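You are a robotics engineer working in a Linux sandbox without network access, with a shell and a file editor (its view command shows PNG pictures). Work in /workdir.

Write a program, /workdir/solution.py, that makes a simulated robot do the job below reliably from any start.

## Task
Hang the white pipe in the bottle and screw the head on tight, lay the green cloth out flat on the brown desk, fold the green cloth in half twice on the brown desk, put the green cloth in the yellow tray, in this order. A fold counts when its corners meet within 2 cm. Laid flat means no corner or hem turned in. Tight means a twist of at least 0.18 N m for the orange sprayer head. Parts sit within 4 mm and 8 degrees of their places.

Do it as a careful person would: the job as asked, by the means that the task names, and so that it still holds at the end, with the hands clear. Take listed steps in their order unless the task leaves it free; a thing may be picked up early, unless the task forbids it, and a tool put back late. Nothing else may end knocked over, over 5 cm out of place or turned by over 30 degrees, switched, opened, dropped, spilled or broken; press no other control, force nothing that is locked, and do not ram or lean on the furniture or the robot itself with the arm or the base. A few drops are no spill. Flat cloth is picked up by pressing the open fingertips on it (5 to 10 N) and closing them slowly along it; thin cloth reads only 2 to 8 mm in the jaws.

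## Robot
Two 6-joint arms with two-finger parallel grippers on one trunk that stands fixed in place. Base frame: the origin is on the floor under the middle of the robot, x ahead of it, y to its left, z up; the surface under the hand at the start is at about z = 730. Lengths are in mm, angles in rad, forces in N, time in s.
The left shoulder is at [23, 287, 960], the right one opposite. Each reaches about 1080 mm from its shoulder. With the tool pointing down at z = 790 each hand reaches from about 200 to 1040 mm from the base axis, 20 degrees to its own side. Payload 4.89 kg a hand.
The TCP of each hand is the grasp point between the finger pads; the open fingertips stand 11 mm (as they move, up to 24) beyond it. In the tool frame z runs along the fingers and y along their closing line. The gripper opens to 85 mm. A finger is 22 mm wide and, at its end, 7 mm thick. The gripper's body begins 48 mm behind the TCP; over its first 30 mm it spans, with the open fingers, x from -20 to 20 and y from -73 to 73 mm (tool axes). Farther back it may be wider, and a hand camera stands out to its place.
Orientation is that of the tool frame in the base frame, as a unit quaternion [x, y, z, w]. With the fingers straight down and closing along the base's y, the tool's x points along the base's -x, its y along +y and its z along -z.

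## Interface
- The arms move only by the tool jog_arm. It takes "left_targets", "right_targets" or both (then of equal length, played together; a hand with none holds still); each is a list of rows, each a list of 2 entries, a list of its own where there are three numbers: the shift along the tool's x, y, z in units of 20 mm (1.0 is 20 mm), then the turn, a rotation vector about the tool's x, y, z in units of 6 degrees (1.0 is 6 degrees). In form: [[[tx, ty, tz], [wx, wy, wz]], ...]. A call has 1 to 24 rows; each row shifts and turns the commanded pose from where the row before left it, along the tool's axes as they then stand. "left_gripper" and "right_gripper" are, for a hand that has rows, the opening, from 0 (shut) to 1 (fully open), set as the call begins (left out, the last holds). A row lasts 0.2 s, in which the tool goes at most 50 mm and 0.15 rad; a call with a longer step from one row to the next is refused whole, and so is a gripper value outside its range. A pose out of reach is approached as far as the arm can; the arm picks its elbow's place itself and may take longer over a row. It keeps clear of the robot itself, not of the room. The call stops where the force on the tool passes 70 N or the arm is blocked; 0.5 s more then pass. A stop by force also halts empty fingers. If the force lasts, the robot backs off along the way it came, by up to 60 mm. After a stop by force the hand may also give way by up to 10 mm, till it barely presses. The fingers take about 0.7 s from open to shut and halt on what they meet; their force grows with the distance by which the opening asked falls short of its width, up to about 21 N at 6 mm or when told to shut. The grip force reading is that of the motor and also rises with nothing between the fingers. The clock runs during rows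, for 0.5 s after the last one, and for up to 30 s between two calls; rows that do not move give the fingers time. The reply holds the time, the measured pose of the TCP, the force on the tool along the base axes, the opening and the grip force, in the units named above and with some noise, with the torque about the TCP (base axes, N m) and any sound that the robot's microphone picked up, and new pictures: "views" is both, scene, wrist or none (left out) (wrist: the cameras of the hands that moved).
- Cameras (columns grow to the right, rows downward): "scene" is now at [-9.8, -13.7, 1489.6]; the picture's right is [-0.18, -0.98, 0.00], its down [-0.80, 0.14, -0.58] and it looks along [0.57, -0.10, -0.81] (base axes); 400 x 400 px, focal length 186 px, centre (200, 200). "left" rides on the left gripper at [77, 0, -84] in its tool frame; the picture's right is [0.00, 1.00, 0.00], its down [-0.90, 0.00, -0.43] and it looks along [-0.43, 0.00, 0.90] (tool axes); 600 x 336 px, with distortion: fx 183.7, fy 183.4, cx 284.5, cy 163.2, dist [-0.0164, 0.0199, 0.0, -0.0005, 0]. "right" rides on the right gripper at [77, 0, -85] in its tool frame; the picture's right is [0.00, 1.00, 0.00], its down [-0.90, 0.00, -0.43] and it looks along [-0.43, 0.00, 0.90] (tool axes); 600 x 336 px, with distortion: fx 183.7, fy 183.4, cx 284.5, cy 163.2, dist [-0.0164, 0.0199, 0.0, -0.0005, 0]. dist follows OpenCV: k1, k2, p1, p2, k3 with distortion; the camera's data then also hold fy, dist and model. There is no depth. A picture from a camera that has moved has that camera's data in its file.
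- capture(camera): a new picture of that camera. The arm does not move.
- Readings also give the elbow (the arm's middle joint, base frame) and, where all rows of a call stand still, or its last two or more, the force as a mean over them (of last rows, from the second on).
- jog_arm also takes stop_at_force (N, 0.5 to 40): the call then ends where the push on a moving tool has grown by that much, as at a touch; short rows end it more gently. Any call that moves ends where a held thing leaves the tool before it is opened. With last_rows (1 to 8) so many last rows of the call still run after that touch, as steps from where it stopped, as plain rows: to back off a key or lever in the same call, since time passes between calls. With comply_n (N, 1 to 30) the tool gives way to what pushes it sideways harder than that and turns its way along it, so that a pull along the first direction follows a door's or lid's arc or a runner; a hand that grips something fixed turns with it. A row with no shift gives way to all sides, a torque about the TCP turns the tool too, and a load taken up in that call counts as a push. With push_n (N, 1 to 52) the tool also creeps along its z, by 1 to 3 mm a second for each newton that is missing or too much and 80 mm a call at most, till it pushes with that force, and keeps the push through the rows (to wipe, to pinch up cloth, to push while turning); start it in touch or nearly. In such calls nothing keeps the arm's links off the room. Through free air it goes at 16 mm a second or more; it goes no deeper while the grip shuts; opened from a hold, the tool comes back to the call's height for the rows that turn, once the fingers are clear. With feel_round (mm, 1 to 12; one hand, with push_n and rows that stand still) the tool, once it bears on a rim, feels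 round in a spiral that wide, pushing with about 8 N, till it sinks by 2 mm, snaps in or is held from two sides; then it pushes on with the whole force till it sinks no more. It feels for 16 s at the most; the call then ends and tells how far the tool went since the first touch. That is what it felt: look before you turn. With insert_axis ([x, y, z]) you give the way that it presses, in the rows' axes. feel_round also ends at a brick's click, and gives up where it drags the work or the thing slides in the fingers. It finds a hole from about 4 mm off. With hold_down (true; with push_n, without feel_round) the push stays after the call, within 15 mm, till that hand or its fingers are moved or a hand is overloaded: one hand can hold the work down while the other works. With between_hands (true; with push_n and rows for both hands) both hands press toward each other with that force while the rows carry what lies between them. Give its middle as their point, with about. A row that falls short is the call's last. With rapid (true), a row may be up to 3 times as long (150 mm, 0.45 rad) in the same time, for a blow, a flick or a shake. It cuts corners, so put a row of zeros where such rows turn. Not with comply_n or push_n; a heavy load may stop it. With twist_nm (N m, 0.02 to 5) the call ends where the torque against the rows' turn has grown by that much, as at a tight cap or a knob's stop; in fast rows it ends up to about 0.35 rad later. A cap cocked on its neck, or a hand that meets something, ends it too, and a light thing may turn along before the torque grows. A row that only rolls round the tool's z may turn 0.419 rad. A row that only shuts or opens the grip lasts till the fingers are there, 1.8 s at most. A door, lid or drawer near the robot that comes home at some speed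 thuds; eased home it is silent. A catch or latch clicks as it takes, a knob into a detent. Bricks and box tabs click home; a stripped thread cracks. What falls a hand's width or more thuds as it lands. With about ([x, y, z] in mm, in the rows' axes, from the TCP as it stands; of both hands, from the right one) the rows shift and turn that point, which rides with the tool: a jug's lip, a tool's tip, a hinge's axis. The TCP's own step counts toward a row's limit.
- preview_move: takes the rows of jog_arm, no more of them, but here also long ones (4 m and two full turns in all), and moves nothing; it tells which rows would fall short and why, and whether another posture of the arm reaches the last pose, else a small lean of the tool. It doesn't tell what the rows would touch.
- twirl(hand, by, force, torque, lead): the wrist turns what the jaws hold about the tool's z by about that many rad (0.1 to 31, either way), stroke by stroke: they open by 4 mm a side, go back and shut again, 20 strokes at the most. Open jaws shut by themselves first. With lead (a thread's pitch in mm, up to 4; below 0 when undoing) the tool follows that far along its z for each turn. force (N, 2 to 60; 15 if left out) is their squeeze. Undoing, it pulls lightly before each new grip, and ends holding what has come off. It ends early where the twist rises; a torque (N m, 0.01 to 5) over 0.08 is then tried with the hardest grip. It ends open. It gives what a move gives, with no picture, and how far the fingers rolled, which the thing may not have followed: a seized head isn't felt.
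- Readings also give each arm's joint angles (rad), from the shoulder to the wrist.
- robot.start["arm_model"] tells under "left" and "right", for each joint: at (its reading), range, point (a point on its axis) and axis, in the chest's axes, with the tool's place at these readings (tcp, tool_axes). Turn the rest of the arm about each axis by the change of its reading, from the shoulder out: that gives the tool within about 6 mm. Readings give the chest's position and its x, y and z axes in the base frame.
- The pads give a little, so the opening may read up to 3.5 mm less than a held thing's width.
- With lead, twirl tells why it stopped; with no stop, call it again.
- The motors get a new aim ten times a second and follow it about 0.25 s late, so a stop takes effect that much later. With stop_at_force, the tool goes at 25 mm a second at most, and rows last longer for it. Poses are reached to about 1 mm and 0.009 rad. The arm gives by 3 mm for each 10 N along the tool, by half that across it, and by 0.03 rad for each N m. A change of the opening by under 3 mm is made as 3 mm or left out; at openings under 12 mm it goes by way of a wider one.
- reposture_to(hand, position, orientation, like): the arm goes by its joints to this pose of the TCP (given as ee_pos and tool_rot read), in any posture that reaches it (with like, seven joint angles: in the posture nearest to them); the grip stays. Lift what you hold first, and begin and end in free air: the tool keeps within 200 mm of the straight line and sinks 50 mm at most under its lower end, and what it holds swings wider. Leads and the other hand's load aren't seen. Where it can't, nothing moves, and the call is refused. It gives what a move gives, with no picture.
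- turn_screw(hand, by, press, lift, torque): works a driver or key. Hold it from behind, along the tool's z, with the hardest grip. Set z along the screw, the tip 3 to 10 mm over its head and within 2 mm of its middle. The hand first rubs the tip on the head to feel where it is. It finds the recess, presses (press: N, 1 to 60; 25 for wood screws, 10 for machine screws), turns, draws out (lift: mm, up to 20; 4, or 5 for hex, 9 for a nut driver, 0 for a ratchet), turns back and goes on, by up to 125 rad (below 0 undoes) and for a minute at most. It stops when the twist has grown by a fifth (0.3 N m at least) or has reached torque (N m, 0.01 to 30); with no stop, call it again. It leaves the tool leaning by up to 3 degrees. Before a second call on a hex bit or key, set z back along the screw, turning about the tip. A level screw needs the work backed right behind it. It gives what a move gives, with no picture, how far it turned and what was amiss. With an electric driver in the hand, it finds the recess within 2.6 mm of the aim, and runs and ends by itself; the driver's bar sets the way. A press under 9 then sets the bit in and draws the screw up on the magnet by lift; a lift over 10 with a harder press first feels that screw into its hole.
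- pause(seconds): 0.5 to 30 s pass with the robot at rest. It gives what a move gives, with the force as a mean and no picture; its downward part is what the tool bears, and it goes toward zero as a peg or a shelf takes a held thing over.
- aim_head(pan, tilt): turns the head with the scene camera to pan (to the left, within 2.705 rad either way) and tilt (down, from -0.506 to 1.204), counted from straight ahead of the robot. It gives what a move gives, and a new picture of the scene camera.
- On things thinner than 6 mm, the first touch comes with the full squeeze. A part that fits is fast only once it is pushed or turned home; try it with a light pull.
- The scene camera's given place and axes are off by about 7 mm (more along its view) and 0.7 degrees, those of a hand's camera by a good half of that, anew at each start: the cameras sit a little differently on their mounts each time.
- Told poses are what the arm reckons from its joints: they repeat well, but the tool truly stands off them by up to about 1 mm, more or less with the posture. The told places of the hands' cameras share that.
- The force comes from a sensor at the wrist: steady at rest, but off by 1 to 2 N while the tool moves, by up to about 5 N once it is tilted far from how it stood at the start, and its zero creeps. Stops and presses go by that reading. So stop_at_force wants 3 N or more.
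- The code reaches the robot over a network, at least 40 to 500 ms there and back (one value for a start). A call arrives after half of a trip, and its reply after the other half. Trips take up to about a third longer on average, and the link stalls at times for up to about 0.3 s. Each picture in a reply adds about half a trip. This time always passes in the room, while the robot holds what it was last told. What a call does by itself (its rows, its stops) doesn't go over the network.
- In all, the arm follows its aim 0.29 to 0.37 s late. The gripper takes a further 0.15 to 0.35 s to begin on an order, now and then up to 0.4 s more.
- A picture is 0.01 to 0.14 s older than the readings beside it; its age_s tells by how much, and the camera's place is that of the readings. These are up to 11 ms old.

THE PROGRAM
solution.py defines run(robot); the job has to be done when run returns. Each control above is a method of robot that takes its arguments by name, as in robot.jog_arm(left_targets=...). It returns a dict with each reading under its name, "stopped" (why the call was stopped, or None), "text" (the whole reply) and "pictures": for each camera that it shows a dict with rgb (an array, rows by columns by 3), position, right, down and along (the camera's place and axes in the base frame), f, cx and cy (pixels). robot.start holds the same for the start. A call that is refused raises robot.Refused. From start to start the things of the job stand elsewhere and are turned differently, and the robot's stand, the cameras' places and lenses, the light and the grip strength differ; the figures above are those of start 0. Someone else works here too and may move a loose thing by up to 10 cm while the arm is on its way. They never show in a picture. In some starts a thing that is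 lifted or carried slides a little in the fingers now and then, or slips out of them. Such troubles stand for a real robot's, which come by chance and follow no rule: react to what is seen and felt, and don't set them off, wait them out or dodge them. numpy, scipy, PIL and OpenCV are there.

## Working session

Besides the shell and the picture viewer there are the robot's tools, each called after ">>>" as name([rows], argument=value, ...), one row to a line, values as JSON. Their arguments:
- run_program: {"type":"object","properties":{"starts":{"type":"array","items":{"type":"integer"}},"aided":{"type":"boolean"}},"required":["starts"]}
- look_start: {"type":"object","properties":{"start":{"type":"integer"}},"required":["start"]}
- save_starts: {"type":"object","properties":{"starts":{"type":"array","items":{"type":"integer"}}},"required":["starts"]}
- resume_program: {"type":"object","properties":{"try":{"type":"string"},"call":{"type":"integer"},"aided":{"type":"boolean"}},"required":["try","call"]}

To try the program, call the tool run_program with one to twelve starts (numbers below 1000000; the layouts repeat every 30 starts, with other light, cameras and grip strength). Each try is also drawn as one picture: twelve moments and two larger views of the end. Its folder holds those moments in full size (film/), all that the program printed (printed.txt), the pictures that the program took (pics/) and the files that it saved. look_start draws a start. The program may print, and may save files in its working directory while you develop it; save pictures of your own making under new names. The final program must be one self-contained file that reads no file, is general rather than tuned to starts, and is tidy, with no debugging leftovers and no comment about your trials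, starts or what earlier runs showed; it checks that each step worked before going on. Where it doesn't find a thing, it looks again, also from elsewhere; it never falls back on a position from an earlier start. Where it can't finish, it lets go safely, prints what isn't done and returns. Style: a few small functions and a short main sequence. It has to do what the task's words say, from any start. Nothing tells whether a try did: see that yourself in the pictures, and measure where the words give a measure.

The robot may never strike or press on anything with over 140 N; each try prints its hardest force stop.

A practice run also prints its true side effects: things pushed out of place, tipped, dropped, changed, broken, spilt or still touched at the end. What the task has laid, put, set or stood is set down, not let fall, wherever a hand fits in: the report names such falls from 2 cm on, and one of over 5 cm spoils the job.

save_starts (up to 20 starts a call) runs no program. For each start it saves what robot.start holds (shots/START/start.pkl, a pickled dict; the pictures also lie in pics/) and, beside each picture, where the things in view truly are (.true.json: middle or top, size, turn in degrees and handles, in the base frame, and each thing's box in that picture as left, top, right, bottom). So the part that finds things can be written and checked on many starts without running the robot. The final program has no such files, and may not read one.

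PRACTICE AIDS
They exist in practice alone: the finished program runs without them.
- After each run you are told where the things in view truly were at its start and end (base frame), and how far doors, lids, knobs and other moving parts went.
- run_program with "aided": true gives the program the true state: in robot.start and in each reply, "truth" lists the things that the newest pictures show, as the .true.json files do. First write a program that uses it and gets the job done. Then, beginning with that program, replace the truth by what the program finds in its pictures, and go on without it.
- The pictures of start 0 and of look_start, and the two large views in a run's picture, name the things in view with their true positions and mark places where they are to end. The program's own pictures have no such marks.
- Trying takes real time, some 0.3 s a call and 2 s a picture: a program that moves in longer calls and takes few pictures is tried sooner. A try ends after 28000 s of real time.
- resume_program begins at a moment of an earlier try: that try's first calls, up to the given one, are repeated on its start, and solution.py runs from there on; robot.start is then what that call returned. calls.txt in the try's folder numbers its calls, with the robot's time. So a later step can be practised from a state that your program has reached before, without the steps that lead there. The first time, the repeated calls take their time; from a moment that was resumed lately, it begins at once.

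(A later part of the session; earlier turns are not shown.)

```bash
cd /workdir/dev; cat f/b_see.py
```

```text
# ---- Seeing

class View:
    """A picture and the geometry of its camera."""

    def __init__(self, picture, shift=0.0):
        self.rgb = np.asarray(picture["rgb"])
        self.eye = np.array(picture["position"], float) + shift
        self.axes = np.array([picture["right"], picture["down"], picture["along"]], float)
        self.focal = np.array([picture["f"], picture.get("fy", picture["f"])])
        self.centre = np.array([picture["cx"], picture["cy"]])
        self.lens = np.array(picture.get("dist", np.zeros(5)), float)
        self.clear = np.ones(self.rgb.shape[:2], np.float32)

    def pixels(self, points):
        c = (np.asarray(points, float) - self.eye) @ self.axes.T
        depth = np.maximum(c[..., 2], 1e-3)
        x, y = c[..., 0] / depth, c[..., 1] / depth
        k1, k2, p1, p2, k3 = self.lens
        r2 = np.minimum(x * x + y * y, 5.0)
        gain = 1 + r2 * (k1 + r2 * (k2 + r2 * k3))
        x, y = x * gain + 2 * p1 * x * y + p2 * (r2 + 2 * x * x), y * gain + p1 * (r2 + 2 * y * y) + 2 * p2 * x * y
        return np.stack([x, y], -1) * self.focal + self.centre

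    def hide(self, points):
        cv2.fillConvexPoly(self.clear, cv2.convexHull(self.pixels(points).astype(np.int32)), 0)

    def sample(self, points, image):
        uv = np.clip(self.pixels(points), -1e4, 1e4).astype(np.float32)
        return cv2.remap(image, uv[..., 0], uv[..., 1], cv2.INTER_LINEAR)


class Plan:
    """A level square of the room as a view shows it from above; rows run along x, columns along y."""

    def __init__(self, view, centre, half, z, pitch):
        self.origin, self.pitch = at(centre, z) - [half, half, 0], pitch
        n = int(2 * half / pitch) + 1
        self.points = self.place(np.indices((n, n)).transpose(1, 2, 0))
        self.rgb = view.sample(self.points, view.rgb).astype(np.float32)
        self.seen = view.sample(self.points, view.clear) > 0.99

    def place(self, cells):
        cells = np.asarray(cells, float)
        return self.origin + np.concatenate([cells, 0 * cells[..., :1]], -1) * self.pitch

    def read(self, image, points):
        cells = (np.asarray(points)[..., :2] - self.origin[:2]) / self.pitch
        return ndimage.map_coordinates(image, np.moveaxis(cells, -1, 0), order=1, output=np.float32)


def smooth(image, sigma):
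    return cv2.GaussianBlur(np.asarray(image, np.float32), (0, 0), sigma)


def closed(mask, radius):
    disc = cv2.getStructuringElement(cv2.MORPH_ELLIPSE, (2 * radius + 1,) * 2)
    return cv2.morphologyEx(mask.astype(np.uint8), cv2.MORPH_CLOSE, disc)


def biggest(mask):
    labels, _ = ndimage.label(mask)
    return labels == 1 + np.argmax(np.bincount(labels.ravel(), minlength=2)[1:])


def tint(rgb, a, b):
    """How much one colour channel outweighs another."""
    rgb = np.asarray(rgb, np.float32) + 12
    return np.log(rgb[..., a] / rgb[..., b])


def climb(score, start, steps, rounds):
    """The parameters near `start` with the best score; `score` rates many rows of parameters at once."""
    best, steps = np.array(start, float), np.array(steps, float)
    for _ in range(rounds):
        trials = best + lattice(*[np.arange(-3, 4)] * len(best)) * steps
        scores = score(trials)
        best, steps = trials[np.argmax(scores)], steps / 2.5
    return best, float(scores.max())


def placed(shape, poses):
    """The flat points of `shape` moved by each of the poses (x, y, angle)."""
    c, s = np.cos(poses[:, 2:3]), np.sin(poses[:, 2:3])
    u, v = np.transpose(shape)
    return np.stack([poses[:, :1] + c * u - s * v, poses[:, 1:2] + s * u + c * v], -1)


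def gripper_parts(opening):
    """Corner points of both fingers and the palm (tool frame)."""
    y, tip = opening / 2, FINGERTIP - 14 * (opening / 85) ** 3
    outline = (y - 2, tip), (y + 11, tip), (y + 40, tip - 52), (80, -62), (y - 4, -45)
    finger = np.array([[x, a, z] for x in (-14, 14) for a, z in outline])
    return finger, finger * [1, -1, 1], lattice([-38, 38], [-45, 45], [-55, -70])


def pad_outline(margin):
    """Points along the edges of both open finger pads, `margin` outside them (tool frame)."""
    x, y, z = 11 + margin, 42.5 - margin, 7.5 + margin
    edges = [([x, 44, z], [x, 47.5, z]), ([9, y, z], [-9, y, z]), ([-x, y, 5], [-x, y, -19])]
    half = np.vstack([np.linspace(a, b, 10) for a, b in edges])
    return np.vstack([half, half * [1, -1, 1]])


def camera_error(view, p, R):
    """How far a hand's camera sits off its told place (tool frame), from where the open fingers show."""
    light = np.log(smooth(view.rgb.mean(2), 0.6) + 8)

    def contrast(shifts, margin=0.7, cap=2.0):
        outer, inner = (view.sample(p + (pad_outline(m) - shifts[:, None]) @ R.T, light) for m in (margin, -margin))
        return np.minimum(outer - inner, cap).mean(1)

    trials = lattice(np.arange(-11, 12), np.arange(-11, 12), np.arange(-18, 19, 1.5))
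    return climb(contrast, trials[np.argmax(contrast(trials, 1.2, 0.5))], [0.5, 0.5, 0.8], 4)[0]


# ---- Finding the tray and the parts

FLOOR, RIM, NECK = DESK + 4, DESK + 53, DESK + 154
TRAY = (270.0, 226.0)
Thing = namedtuple("Thing", "fit place heading")


def blobs(plan, image, size, count):
    """The places where an image is brightest against its surroundings."""
    image = smooth(image, size) - smooth(image, 3 * size)
    cells = np.argwhere((image == ndimage.maximum_filter(image, 7)) & plan.seen)
    return plan.place(cells[np.argsort(-image[tuple(cells.T)])[:count]])


def match(plan, image, seeds, edges, step):
    """Fits edges (u0, v0, u1, v1) and their mirror images, each brighter by `step` on its left, round a seed."""
    ends = np.array(edges + [(u1, -v1, u0, -v0) for u0, v0, u1, v1 in edges], float).reshape(-1, 2, 2)
    points = np.vstack([np.linspace(a, b, 8) for a, b in ends])
    left = np.repeat([unit(b - a)[::-1] * [-1, 1] for a, b in ends], 8, 0)

    def contrasts(poses, gaps=(2.5, -5), cap=step):
        inner, outer = (plan.read(image, placed(points + gap * left, poses)) for gap in gaps)
        return np.clip((inner - outer) / cap, -1, 1).reshape(len(poses), len(ends), 8).mean(2)

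    def fit(poses):
        each = contrasts(poses)
        return (each.mean(1) + each.min(1)) / 2

    trials = [lattice([x], [y], np.arange(0, 2 * np.pi, 0.025)) for x, y, _ in seeds]
    starts = np.array([poses[np.argmax(contrasts(poses).mean(1))] for poses in trials])
    starts = starts[np.argsort(-contrasts(starts).mean(1))[:8]]
    pose, best = max((climb(fit, start, [2, 2, 0.03], 2) for start in starts), key=lambda result: result[1])
    pose, _ = climb(lambda poses: contrasts(poses, (2, -2), 9 * step).mean(1), pose, [1, 1, 0.015], 3)
    return Thing(best, at(pose, DESK), pose[2])


def yellow_patch(plan):
    return plan.points[biggest(closed((smooth(tint(plan.rgb, 0, 2), 0.7) > 0.8) & plan.seen, 3))]


def find_tray(view, around):
    """The tray's middle and the way along its longer side."""
    plan = Plan(view, around, 340, RIM, 2.0)
    patch = yellow_patch(plan)
    if len(patch) < 500:
        return Thing(0, at(around, DESK), 0)
    seeds = at(cv2.minAreaRect(patch[:, :2].astype(np.float32))[0], DESK) + lattice(*[np.arange(-36, 37, 6)] * 2, [0])
    u, v = np.array(TRAY) / 2
    edges = [(-u, v - 15, -u, 15 - v), (15 - u, -v, u - 15, -v), (u, 15 - v, u, v - 15)]
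    return match(plan, np.clip(smooth(tint(plan.rgb, 0, 2), 0.7), 0.5, 1.1), seeds, edges, 0.2)


def find_pipe(view, around):
    """The pipe's flange and the way from there to its short end."""
    plan = Plan(view, around, 260, FLOOR + 10, 1.0)
    pale = smooth(tint(plan.rgb, 2, 0) + 0.5 * np.log(plan.rgb[..., 2] + 12), 0.8)
    edges = [(-135, -2.5, -80, -2.5), (-75, -2.5, -20, -2.5), (-7, -9, 2, -9), (6, -6, 12, -6), (15.5, -4, 15.5, 0)]
    fit, place, heading = match(plan, pale, blobs(plan, pale, 5, 60), edges, 0.8)
    parallax = 8 * (view.eye - place) @ way(heading) / (view.eye[2] - plan.origin[2])
    return Thing(fit, place + parallax * way(heading), heading)


def find_head(view, around):
    """The axis of the head's collar and the way its nozzle points."""
    plan = Plan(view, around, 230, FLOOR + 60, 1.0)
    r, g, b = np.moveaxis(smooth(plan.rgb, 0.7) + 10, -1, 0)
    red = np.clip((r - g - 0.48 * (r - b)) / r / 0.15, 0, 1)
    white = np.clip(1 - (g - b) / r / 0.5, 0, 1) * (1 - red) - red
    edges = [(-58, -9, -36, -9), (-32, -9, -12, -9), (-7, -4, -7, 0), (3, -6.5, -3, -6.5)]
    nozzle = match(plan, white, blobs(plan, red, 4, 10), edges, 0.5)
    return nozzle._replace(place=nozzle.place - 42 * way(nozzle.heading))


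def find_bottle(view, around):
    """The bottle's axis, from the pale ring under its neck."""
    plan = Plan(view, around, 230, NECK - 30, 1.0)
    light = np.log(smooth(plan.rgb[..., 2], 0.7) + 12)
    grey = np.clip(1 - abs(smooth(tint(plan.rgb, 0, 2), 1)) / 0.5, 0, 1) * plan.seen
    circle = np.array([way(a)[:2] for a in np.arange(0, 2 * np.pi, np.pi / 16)])

    def ring(places, inner=14.5, outer=19.5, cap=0.3):
        pale, dark, plain = (plan.read(image, places[:, None, :2] + radius * circle)
                             for image, radius in ((light, inner), (light, outer), (grey, inner)))
        return np.minimum((pale - dark) / cap, np.minimum(3 * plain, 1)).mean(1)

    trials = plan.points[::2, ::2].reshape(-1, 3)
    start = trials[np.argmax(ring(trials))]
    place, _ = climb(lambda places: ring(places, 15.5, 18.5, 0.6), start[:2], [0.8, 0.8], 2)
    return Thing(ring(start[None])[0], at(place, DESK), 0)


def pipe_direction(view, p, R, top, down):
    """The way that the held pipe points (tool frame), from a view of its side; None if it does not show."""
    pale = smooth(tint(view.rgb, 2, 0) + np.log(view.rgb[..., 2] + 12.0), 0.6)
    poses = lattice(np.arange(-7, 7.5), [0], np.arctan2(down[2], down[0]) + np.arange(-0.5, 0.5, 0.008))
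    poses[:, :2] = top[::2] + poses[:, :1] * [down[2], -down[0]]
    tube, left, right = (view.sample(p + placed(lattice(np.arange(40, 150, 4), [v]), poses) @ R.T[::2], pale)
                         for v in (0, 6, -6))
    ridge = np.clip(abs(2 * tube - left - right) - abs(left - right), 0, 0.3).mean(1)
    angle = poses[np.argmax(ridge), 2]
    log('! pd%d/%.1f' % (ridge.max() * 100, np.degrees(wrap(angle - np.arctan2(down[2], down[0])))))  #dbg
    return np.array([np.cos(angle), 0, np.sin(angle)]) if ridge.max() > 0.12 else None


# ---- Finding the cloth

SIDES = (276.0, 314.0)
Corner = namedtuple("Corner", "fit place sides")
Box = namedtuple("Box", "middle ahead left depth width")


def find_edge(view, around):
    """The y where the brown of the desk ends on the left; None if that does not show."""
    plan = Plan(view, around, 200, DESK, 1.0)
    brown = smooth(tint(plan.rgb, 0, 2), 1.5)
    step = (np.clip(brown[:, :-6] - brown[:, 6:], -0.3, 0.3) * (plan.seen[:, :-6] & plan.seen[:, 6:])).mean(0)
    return plan.origin[1] + 3 + np.argmax(step) if step.max() > 0.04 else None


class Cloth:
    """The cloth as one view shows it: the desk points that it covers, and those of its corners that lie open."""

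    def __init__(self, view, around):
        self.plan = plan = Plan(view, around, 330, DESK + 2, 2.0)
        rgb = smooth(plan.rgb, 0.5) + 4
        green, blue = np.log(rgb[..., 1] / rgb[..., 0]), np.log(rgb[..., 2] / rgb[..., 0])
        plain = plan.seen & (green < np.median(green[plan.seen]))
        green, blue = green - np.median(green[plain]), blue - np.median(blue[plain])
        green = (green - 0.6 * np.maximum(smooth(blue, 1), 0)) * plan.seen
        strong = smooth(green, 1.5) > 0.15
        if strong.sum() < 150:
            raise Trouble("lost sight of the cloth")
        self.green = green / np.percentile(green[strong], 80)
        self.mask = self.outline()
        self.points = plan.place(np.argwhere(self.mask))
        self.middle = self.points.mean(0)
        self.area = len(self.points) * plan.pitch ** 2
        self.hull = cv2.convexHull(self.points[:, :2].astype(np.float32))

    def outline(self):
        """The green patches near the largest one, and the pale band between them."""
        labels, n = ndimage.label(closed(smooth(self.green, 0.7) > 0.3, 3))
        weight = ndimage.sum(self.green > 0.6, labels, np.arange(1, n + 1))
        near = np.unique(labels[ndimage.distance_transform_edt(labels != 1 + np.argmax(weight)) < 42])
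        return closed(np.isin(labels, [k for k in near if k and weight[k - 1] > 15]), 36)

    def corner_fit(self, poses, mirror):
        """How well the plaid fits a corner at each pose, the angle being that of the short side."""
        inside = lattice(np.arange(2, 48, 3.0), np.arange(2, 50, 3.0))
        rim = np.array([p for a in range(-8, 45, 6) for b in (-5, -11) for p in ((a, b), (b, a))])
        u, v = inside.T
        plaid = 0.7 * np.cos(2 * np.pi * (u - 15.5) / 16.3) * (u > 6) - np.cos(2 * np.pi * (v - 1.5) / 13.5)
        cloth, desk = (self.plan.read(self.green, placed(s * [1, mirror], poses)) for s in (inside, rim))
        cloth -= cloth.mean(1, keepdims=True)
        likeness = cloth @ unit(plaid - plaid.mean()) / (np.linalg.norm(cloth, axis=1) + 1e-6)
        return likeness - 2 * np.maximum(desk - 0.1, 0).mean(1)

    def corners(self):
        """The open corners, best first, each with the ways along its short and its long side."""
        found = []
        edge = max(cv2.findContours(self.mask, cv2.RETR_EXTERNAL, cv2.CHAIN_APPROX_NONE)[0], key=len)
        for point in self.plan.place(cv2.approxPolyDP(edge, 4, True)[:, 0, ::-1]):
            near = self.points[np.linalg.norm(self.points - point, axis=1) < 35]
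            for mirror in (1, -1) if len(near) <= 420 else ():
                angle = bearing(near.mean(0) - point) - mirror * np.pi / 4
                trials = [*point[:2], angle] + lattice(*[np.arange(-12, 13, 3)] * 2, np.arange(-0.5, 0.55, 0.125))
                start = trials[np.argmax(self.corner_fit(trials, mirror))]
                pose, fit = climb(lambda poses: self.corner_fit(poses, mirror), start, [0.8, 0.8, 0.03], 1)
                corner = Corner(fit, at(pose, DESK), (way(pose[2]), way(pose[2] + mirror * np.pi / 2)))
                beside = corner.place + 15 * corner.sides[0] - 25 * corner.sides[1]
                if fit > 0.3 and cv2.pointPolygonTest(self.hull, tuple(beside[:2].tolist()), False) <= 0:
                    found.append(corner)
        found.sort(key=lambda corner: -corner.fit)
        return [c for k, c in enumerate(found) if all(dist(c.place, better.place) > 35 for better in found[:k])]

    def tip(self, direction):
        """The outermost point of the cloth in a direction, and the way from there into the cloth."""
        reach = self.points @ direction
        tip = self.points[reach > reach.max() - 2].mean(0)
        return tip, unit(self.points[np.linalg.norm(self.points - tip, axis=1) < 45].mean(0) - tip)

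    def corner_towards(self, direction):
        return self.tip(unit(direction))[0] + 6 * unit(direction)

    def box(self):
        """The smallest rectangle round the cloth."""
        centre, (depth, width), degrees = cv2.minAreaRect(self.hull)
        ahead = way(np.radians(degrees))
        if abs(ahead[0]) < abs(ahead[1]):
            ahead, depth, width = normal(ahead), width, depth
        ahead = ahead * np.sign(ahead[0])
        return Box(at(centre, DESK), ahead, normal(ahead), depth, width)

    def gap(self):
        """How far the cloth stays from a corner of its box, at worst."""
        return max(np.linalg.norm(self.points[:, :2] - p, axis=1).min() for p in cv2.boxPoints(cv2.minAreaRect(self.hull)))
```

```bash
cd /workdir/dev; cat f/c_bottle.py; cat s.py
```

```text
# ---- The tray

ABOVE = NECK + 100
STUB, BODY, LIP, BOTTLE = 10.8, 18.0, 14.5, 53.0


def fly(rig, p, R, grip=None):
    """Takes the right hand to a pose over the tray without touching the bottle."""
    if rig.place("right")[2] < ABOVE - 5:
        rig.go("right", at(rig.place("right"), ABOVE))
    rig.travel({"right": [(at(p, max(p[2], ABOVE)), R), (p, R)]}, grip=grip)
    rig.go("right", p, R)


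def sightings(rig, find, around, least):
    """Whatever `find` makes out near a point, from one viewpoint after another."""
    for offset in 2 * [(-40, 0), (-150, 70), (50, -70), (40, 130), (-130, -70), (110, 30)]:
        eye = at(np.clip(around[:2] + offset, [300, -320], [720, 300]), DESK + 360)
        fly(rig, *camera_pose(eye, np.pi, 0.25), grip=85)
        thing = find(rig.look("right"), around)
        tell(rig, find, thing)  #dbg
        if thing.fit > least:
            yield thing
    raise Trouble("could not get at the " + find.__name__.split("_")[1])


class Tray:
    """The tray, the bottle's neck in it, and the place where the tray belongs."""

    def __init__(self, rig):
        ahead = at(640 * X, DESK)
        patch = yellow_patch(Plan(View(rig.robot.start["pictures"]["scene"]), ahead, 560, RIM, 5.0))
        _, self.place, self.heading = next(sightings(rig, find_tray, patch.mean(0) if len(patch) else ahead, 0.5))
        self.neck = next(sightings(rig, find_bottle, self.place, 0.75)).place
        self.rig, self.home = rig, self.place

    def look(self, slid=0.0):
        """Finds the tray anew; where someone else has moved it to is where it belongs."""
        _, place, heading = next(sightings(self.rig, find_tray, self.place + slid, 0.5))
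        if np.linalg.norm(slid) < 10 and dist(place, self.place) > 35:
            self.home = self.home + place - self.place
        spin = wrap(2 * (heading - self.heading)) / 2
        self.neck = place + turn(UP * spin) @ (self.neck - self.place)
        self.place, self.heading = place, heading

    def rim_grasp(self, by):
        """A place to take the rim that is clear of the bottle and in easy reach all the way."""
        def ease(grasp):
            p, R = grasp
            parts = np.array([[0, 40, -60], [0, -40, -60], [60, 0, -85]]) @ R.T
            clearance = min(dist(at(p + part, DESK), self.neck) for part in parts)
            in_reach = all(reachable("right", q, R) and q[1] > -450 for q in (p, p + by))
            return min(clearance, 150) + 0.2 * p[1] - 0.1 * p[0] + 999 * in_reach

        sides = [(way(self.heading + k * np.pi / 2), TRAY[k % 2] / 2 - 5) for k in range(4)]
        return max(((at(self.place + half * out + s * normal(out), RIM + 7), tool_down(bearing(out) + side))
                    for out, half in sides for s in (-40, 0, 40) for side in (np.pi / 2, -np.pi / 2)), key=ease)

    def slide(self, goal=None):
        """Slides the tray by its rim to a goal, or back to where it belongs."""
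        rig = self.rig
        for _ in range(6):
            by = at(self.home if goal is None else goal, DESK) - self.place
            if np.linalg.norm(by) < 20:
                return
            p, R = self.rim_grasp(by)
            fly(rig, p + 45 * UP, R, 44)
            if rig.go("right", p, R, step=8, stop_at_force=5) and abs(rig.grip("right", 0, 3) - LIP) < 4:
                rig.go("right", p + by, R, step=10)
            log('! rim', rig.width('right'), by[:2].round())  #dbg
            slid = at(rig.place("right") - p, 0)
            rig.let_go(["right"], 40)
            self.look(slid)
        raise Trouble("the tray would not slide")


# ---- The bottle

POINTING = -2.9


def holds(rig, width):
    return abs(rig.width("right") - width) < 2.5


def look_down(rig, neck, R):
    """The bottle as the right camera sees it from straight above its last known place."""
    fly(rig, at(neck - R @ CAMERA_AT, ABOVE), R)
    bottle = find_bottle(rig.look("right"), neck)  #dbg
    tell(rig, find_bottle, bottle); return bottle  #dbg
    return find_bottle(rig.look("right"), neck)


def find_neck(rig, neck):
    """The bottle's axis, as the mean of looks from two opposite sides."""
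    seen = []
    for heading in 4 * [1.0, 1.0 + np.pi]:
        bottle = look_down(rig, neck, tool_down(heading))
        seen = seen[-1:] + [bottle.place] if bottle.fit > 0.75 and dist(bottle.place, neck) < 15 else []
        if len(seen) == 2 and dist(*seen) < 10:
            return np.mean(seen, 0)
        neck = bottle.place if bottle.fit > 0.6 else neck
    raise Trouble("lost sight of the bottle")


def check_neck(rig, neck, R):
    """The bottle's axis, found anew if it has been moved."""
    return neck if dist(look_down(rig, neck, R).place, neck) < 6 else find_neck(rig, neck)


def pipe_grasp(pipe):
    out = way(pipe.heading)
    R = tool_down(pipe.heading, 0.2 * out)
    p = at(pipe.place + 15.6 * out - 13 * R[:, 2], FLOOR + 27.5)
    return p, rolled("right", p, R, -2.95, 2.95)


def head_grasp(head):
    p = at(head.place, FLOOR + 57)
    return p, min((tool_down(head.heading + a) for a in (0, np.pi)), key=lambda R: abs(posture("right", p, R).roll))


def pick(rig, find, least, grasp, width, around):
    """Picks up the pipe or the head; tells how it lay and where the hand took it."""
    for thing in sightings(rig, find, around, least):
        p, R = grasp(thing)
        fly(rig, p - 80 * R[:, 2], R, 60)
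        close = find(rig.look("right"), thing.place)
        tell(rig, find, close)  #dbg
        unmoved = dist(close.place, thing.place) < 9 and abs(wrap(close.heading - thing.heading)) < 0.2
        if not (unmoved if close.fit > least - 0.1 else thing.fit > 0.9):
            continue
        rig.settle("right", p - 40 * R[:, 2], R, width + 20)
        rig.go("right", p, R, step=5, stop_at_force=4)
        if dist(rig.place("right"), p) < 5 and abs(rig.grip("right", 0, 3) - width) < 2.5:
            rig.go("right", at(p, ABOVE), step=30)
            if holds(rig, width):
                return thing, p, R
        log('! missed', rig.width('right'))  #dbg
        rig.grip("right", width + 20)


def put_back(rig, p, R, width):
    """Sets what the hand may still hold down where it was taken."""
    if rig.width("right") > 3:
        fly(rig, p + 40 * UP, R)
        rig.go("right", p, R, step=4, stop_at_force=4)
        rig.grip("right", width + 20)


def stand_up(rig, neck, top, down):
    """Holds the pipe upright over the neck, as the left camera confirms; tells the hand's rotation, or None."""
    leaning = tool_down(POINTING, -1.3 * way(POINTING))
    rig.go("right", at(neck, NECK + 190), tool_down(POINTING))
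    for _ in range(3):
        R = turn(np.cross(leaning @ down, -UP)) @ leaning
        rig.settle("right", at(neck, NECK + 172) - R @ top, R)
        view = rig.look_from("left", at(neck + 280 * Y, 1150), np.pi / 2, 0.95)
        seen = pipe_direction(view, *rig.pose("right"), top, down)
        if seen is None or dist(seen, down) < 0.022:
            break
        down = seen
    rig.park("left")
    return None if seen is None else R


def lower_pipe(rig, neck, top, R):
    """Lowers the pipe into the bottle and lets go if its flange comes to rest on the neck; tells whether it did."""
    seated = (rig.go("right", at(neck, NECK + 42) - R @ top, R, step=5, stop_at_force=3)
              and not rig.go("right", at(neck, NECK + 6) - R @ top, R, step=2, stop_at_force=4)
              and (rig.place("right") + R @ top)[2] < NECK + 27)
    log('! seat', (rig.place("right") + R @ top)[2] - NECK, seated)  #dbg
    if seated:
        rig.grip("right", 35)
    rig.go("right", at(rig.place("right"), NECK + (100 if seated else 190)), step=15)
    return seated


def hang_pipe(rig, tray):
    for _ in range(5):
        tray.neck = find_neck(rig, tray.neck)
        pipe, p, R = pick(rig, find_pipe, 0.72, pipe_grasp, STUB, tray.place)
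        top = R.T @ (at(pipe.place + 12 * way(pipe.heading), FLOOR + 12.5) - p) * [1, 0, 1]
        down = unit(R.T @ (-way(pipe.heading) - 0.07 * UP) * [1, 0, 1])
        tray.neck = check_neck(rig, tray.neck, tool_down(POINTING))
        upright = stand_up(rig, tray.neck, top, down) if holds(rig, STUB) else None
        if upright is not None and lower_pipe(rig, tray.neck, top, upright):
            return
        put_back(rig, p, R, STUB)
    raise Trouble("the pipe would not go into the bottle")


def hold_bottle(rig, neck):
    toward = way(bearing(neck - BASE["left"]) - 0.15)
    R = tool_down(bearing(-toward), -toward)
    p = at(neck, FLOOR + 84) - 8 * R[:, 2]
    rig.go("left", p - 130 * R[:, 2] + 40 * UP, R, grip=85)
    rig.settle("left", p - 70 * R[:, 2], R)
    rig.go("left", p, R, step=8, stop_at_force=6)
    return abs(rig.grip("left", 0, 3) - BOTTLE) < 4


def leave_bottle(rig):
    if rig.place("left")[2] < ABOVE:
        rig.grip("left", 85)
        rig.withdraw("left", 120)
        rig.park("left")


def head_height(rig):
    return rig.place("right")[2] - NECK


def set_head_on(rig, neck, R):
    """Lowers the held head onto the neck and steadies the bottle; tells whether the head reached the thread."""
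    rig.settle("right", at(neck, NECK + 88), R)
    touched = not rig.go("right", at(neck, NECK + 42), R, step=4, stop_at_force=5)
    log('! touch', head_height(rig))  #dbg
    if not (touched and holds(rig, BODY) and head_height(rig) < 65 and hold_bottle(rig, neck)):
        return False
    for _ in range(3):
        if head_height(rig) < 55.7:
            return head_height(rig) > 47
        sank = not rig.jog({"right": [STILL] * 3}, push_n=12, feel_round=5)
        log('! felt', head_height(rig), sank)  #dbg
        rig.go("right", at(neck, rig.place("right")[2] - 1))
        if sank:
            return head_height(rig) < 57
    return False


def twist(rig, angle, **options):
    n = int(np.ceil(angle / 0.2))
    return rig.jog({"right": [[[0, 0, 0], [0, 0, np.degrees(angle / n) / 6]]] * n + [STILL] * 2}, push_n=8, **options)


def regrip(rig):
    """Takes the head again half a turn back."""
    rig.shift(["right"], 2 * UP)
    rig.grip("right", 50)
    p, R = rig.pose("right")
    rig.travel({"right": [(p + 40 * UP, R @ turn(-UP * a)) for a in (0, np.pi / 2, np.pi)]})
    rig.settle("right", at(p, NECK + 68), R @ turn(-UP * np.pi))
    rig.go("right", at(p, NECK + 49), step=5, stop_at_force=5)
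    rig.grip("right", 0, 3)


def tighten(rig):
    """Turns the head until the twist rises, then in small steps until it is firm; tells whether it got there."""
    rig.jog({"right": [STILL] * 3}, push_n=12)
    idle, careful = rig.now["right_torque"][2], 0
    for _ in range(45):
        room = 2.92 - posture("right", *rig.pose("right")).roll
        if room < 0.1:
            regrip(rig)
        elif careful:
            twist(rig, 0.04)
            careful -= 1
            log('! T', rig.now["right_torque"][2] - idle)  #dbg
            if rig.now["right_torque"][2] - idle > 0.3:
                return True
        elif not twist(rig, min(room, 4.2), twist_nm=0.15):
            careful = 10
    return False


def head_top(rig, neck):
    """How high the head's top stands over the neck, by touch."""
    rig.go("right", at(neck, NECK + 90), grip=0)
    rig.go("right", at(neck, NECK + 60), step=3, stop_at_force=4)
    height = head_height(rig) - FINGERTIP
    rig.go("right", at(neck, ABOVE))
    log('! top', height)  #dbg
    return height


def screw_head(rig, tray):
    for _ in range(6):
        tray.neck = find_neck(rig, tray.neck)
        _, p, R = pick(rig, find_head, 0.62, head_grasp, BODY, tray.place)
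        wound = rolled("right", at(tray.neck, ABOVE), tool_down(np.pi), -2.85, -2.85)
        tray.neck = check_neck(rig, tray.neck, wound)
        if set_head_on(rig, tray.neck, wound):
            break
        rig.go("right", at(rig.place("right"), ABOVE + 10))
        leave_bottle(rig)
        put_back(rig, p, R, BODY)
    else:
        raise Trouble("the head would not go onto the neck")
    tight = tighten(rig)
    neck = at(rig.place("right"), DESK)
    rig.shift(["right"], 2 * UP)
    rig.let_go(["right"])
    down = head_top(rig, neck) < 51
    leave_bottle(rig)
    tray.look()
    tray.neck = neck
    if not (tight and down):
        raise Trouble("the head did not come tight")


#!/usr/bin/env python3
"""s.py run [b|c|a] [starts]: the '!' lines per start (b: bottle part, c: cloth part, f: from the flat cloth on)"""
import sys,glob,re
mode = sys.argv[2] if len(sys.argv) > 2 else 'a'
for r in sorted(glob.glob(f'/workdir/runs/{sys.argv[1]}_start*'), key=lambda r: int(r.split('start')[1])):
    if len(sys.argv) > 3 and r.split('start')[1] not in sys.argv[3].split(','): continue
    out=[]; n=''
    for l in open(r+'/log.txt'):
        if l.startswith('#'): n=l.split()[0]
        if 'left the tool' in l: out.append('SLIP'+n)
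        if 'out of reach' in l or 'short' in l: out.append('REACH'+n)
        if 'blocked' in l or 'its limit' in l: out.append('HIT'+n)
        if 'would meet' in l: out.append('MEET'+n)
        if 'thud' in l: out.append('THUD'+n)
        if l.startswith('!'):
            t=l[1:].strip()
            out.append(t+n if t.split()[0] in ('|','AGAIN','TROUBLE','missed','/') else t)
    s=' '.join(out).replace('.00','')
    if mode=='b': s=re.split(r' /[# ]',s)[0]
    if mode=='c': s=re.split(r' /[# ]',s)[-1] if re.search(r' /[# ]',s) else ''
    if mode=='f': s=' '.join(re.findall(r'\|.*?(?:AGAIN.*?#\d+|$)',s))
    print(r.split('start')[1]+':',s)
```

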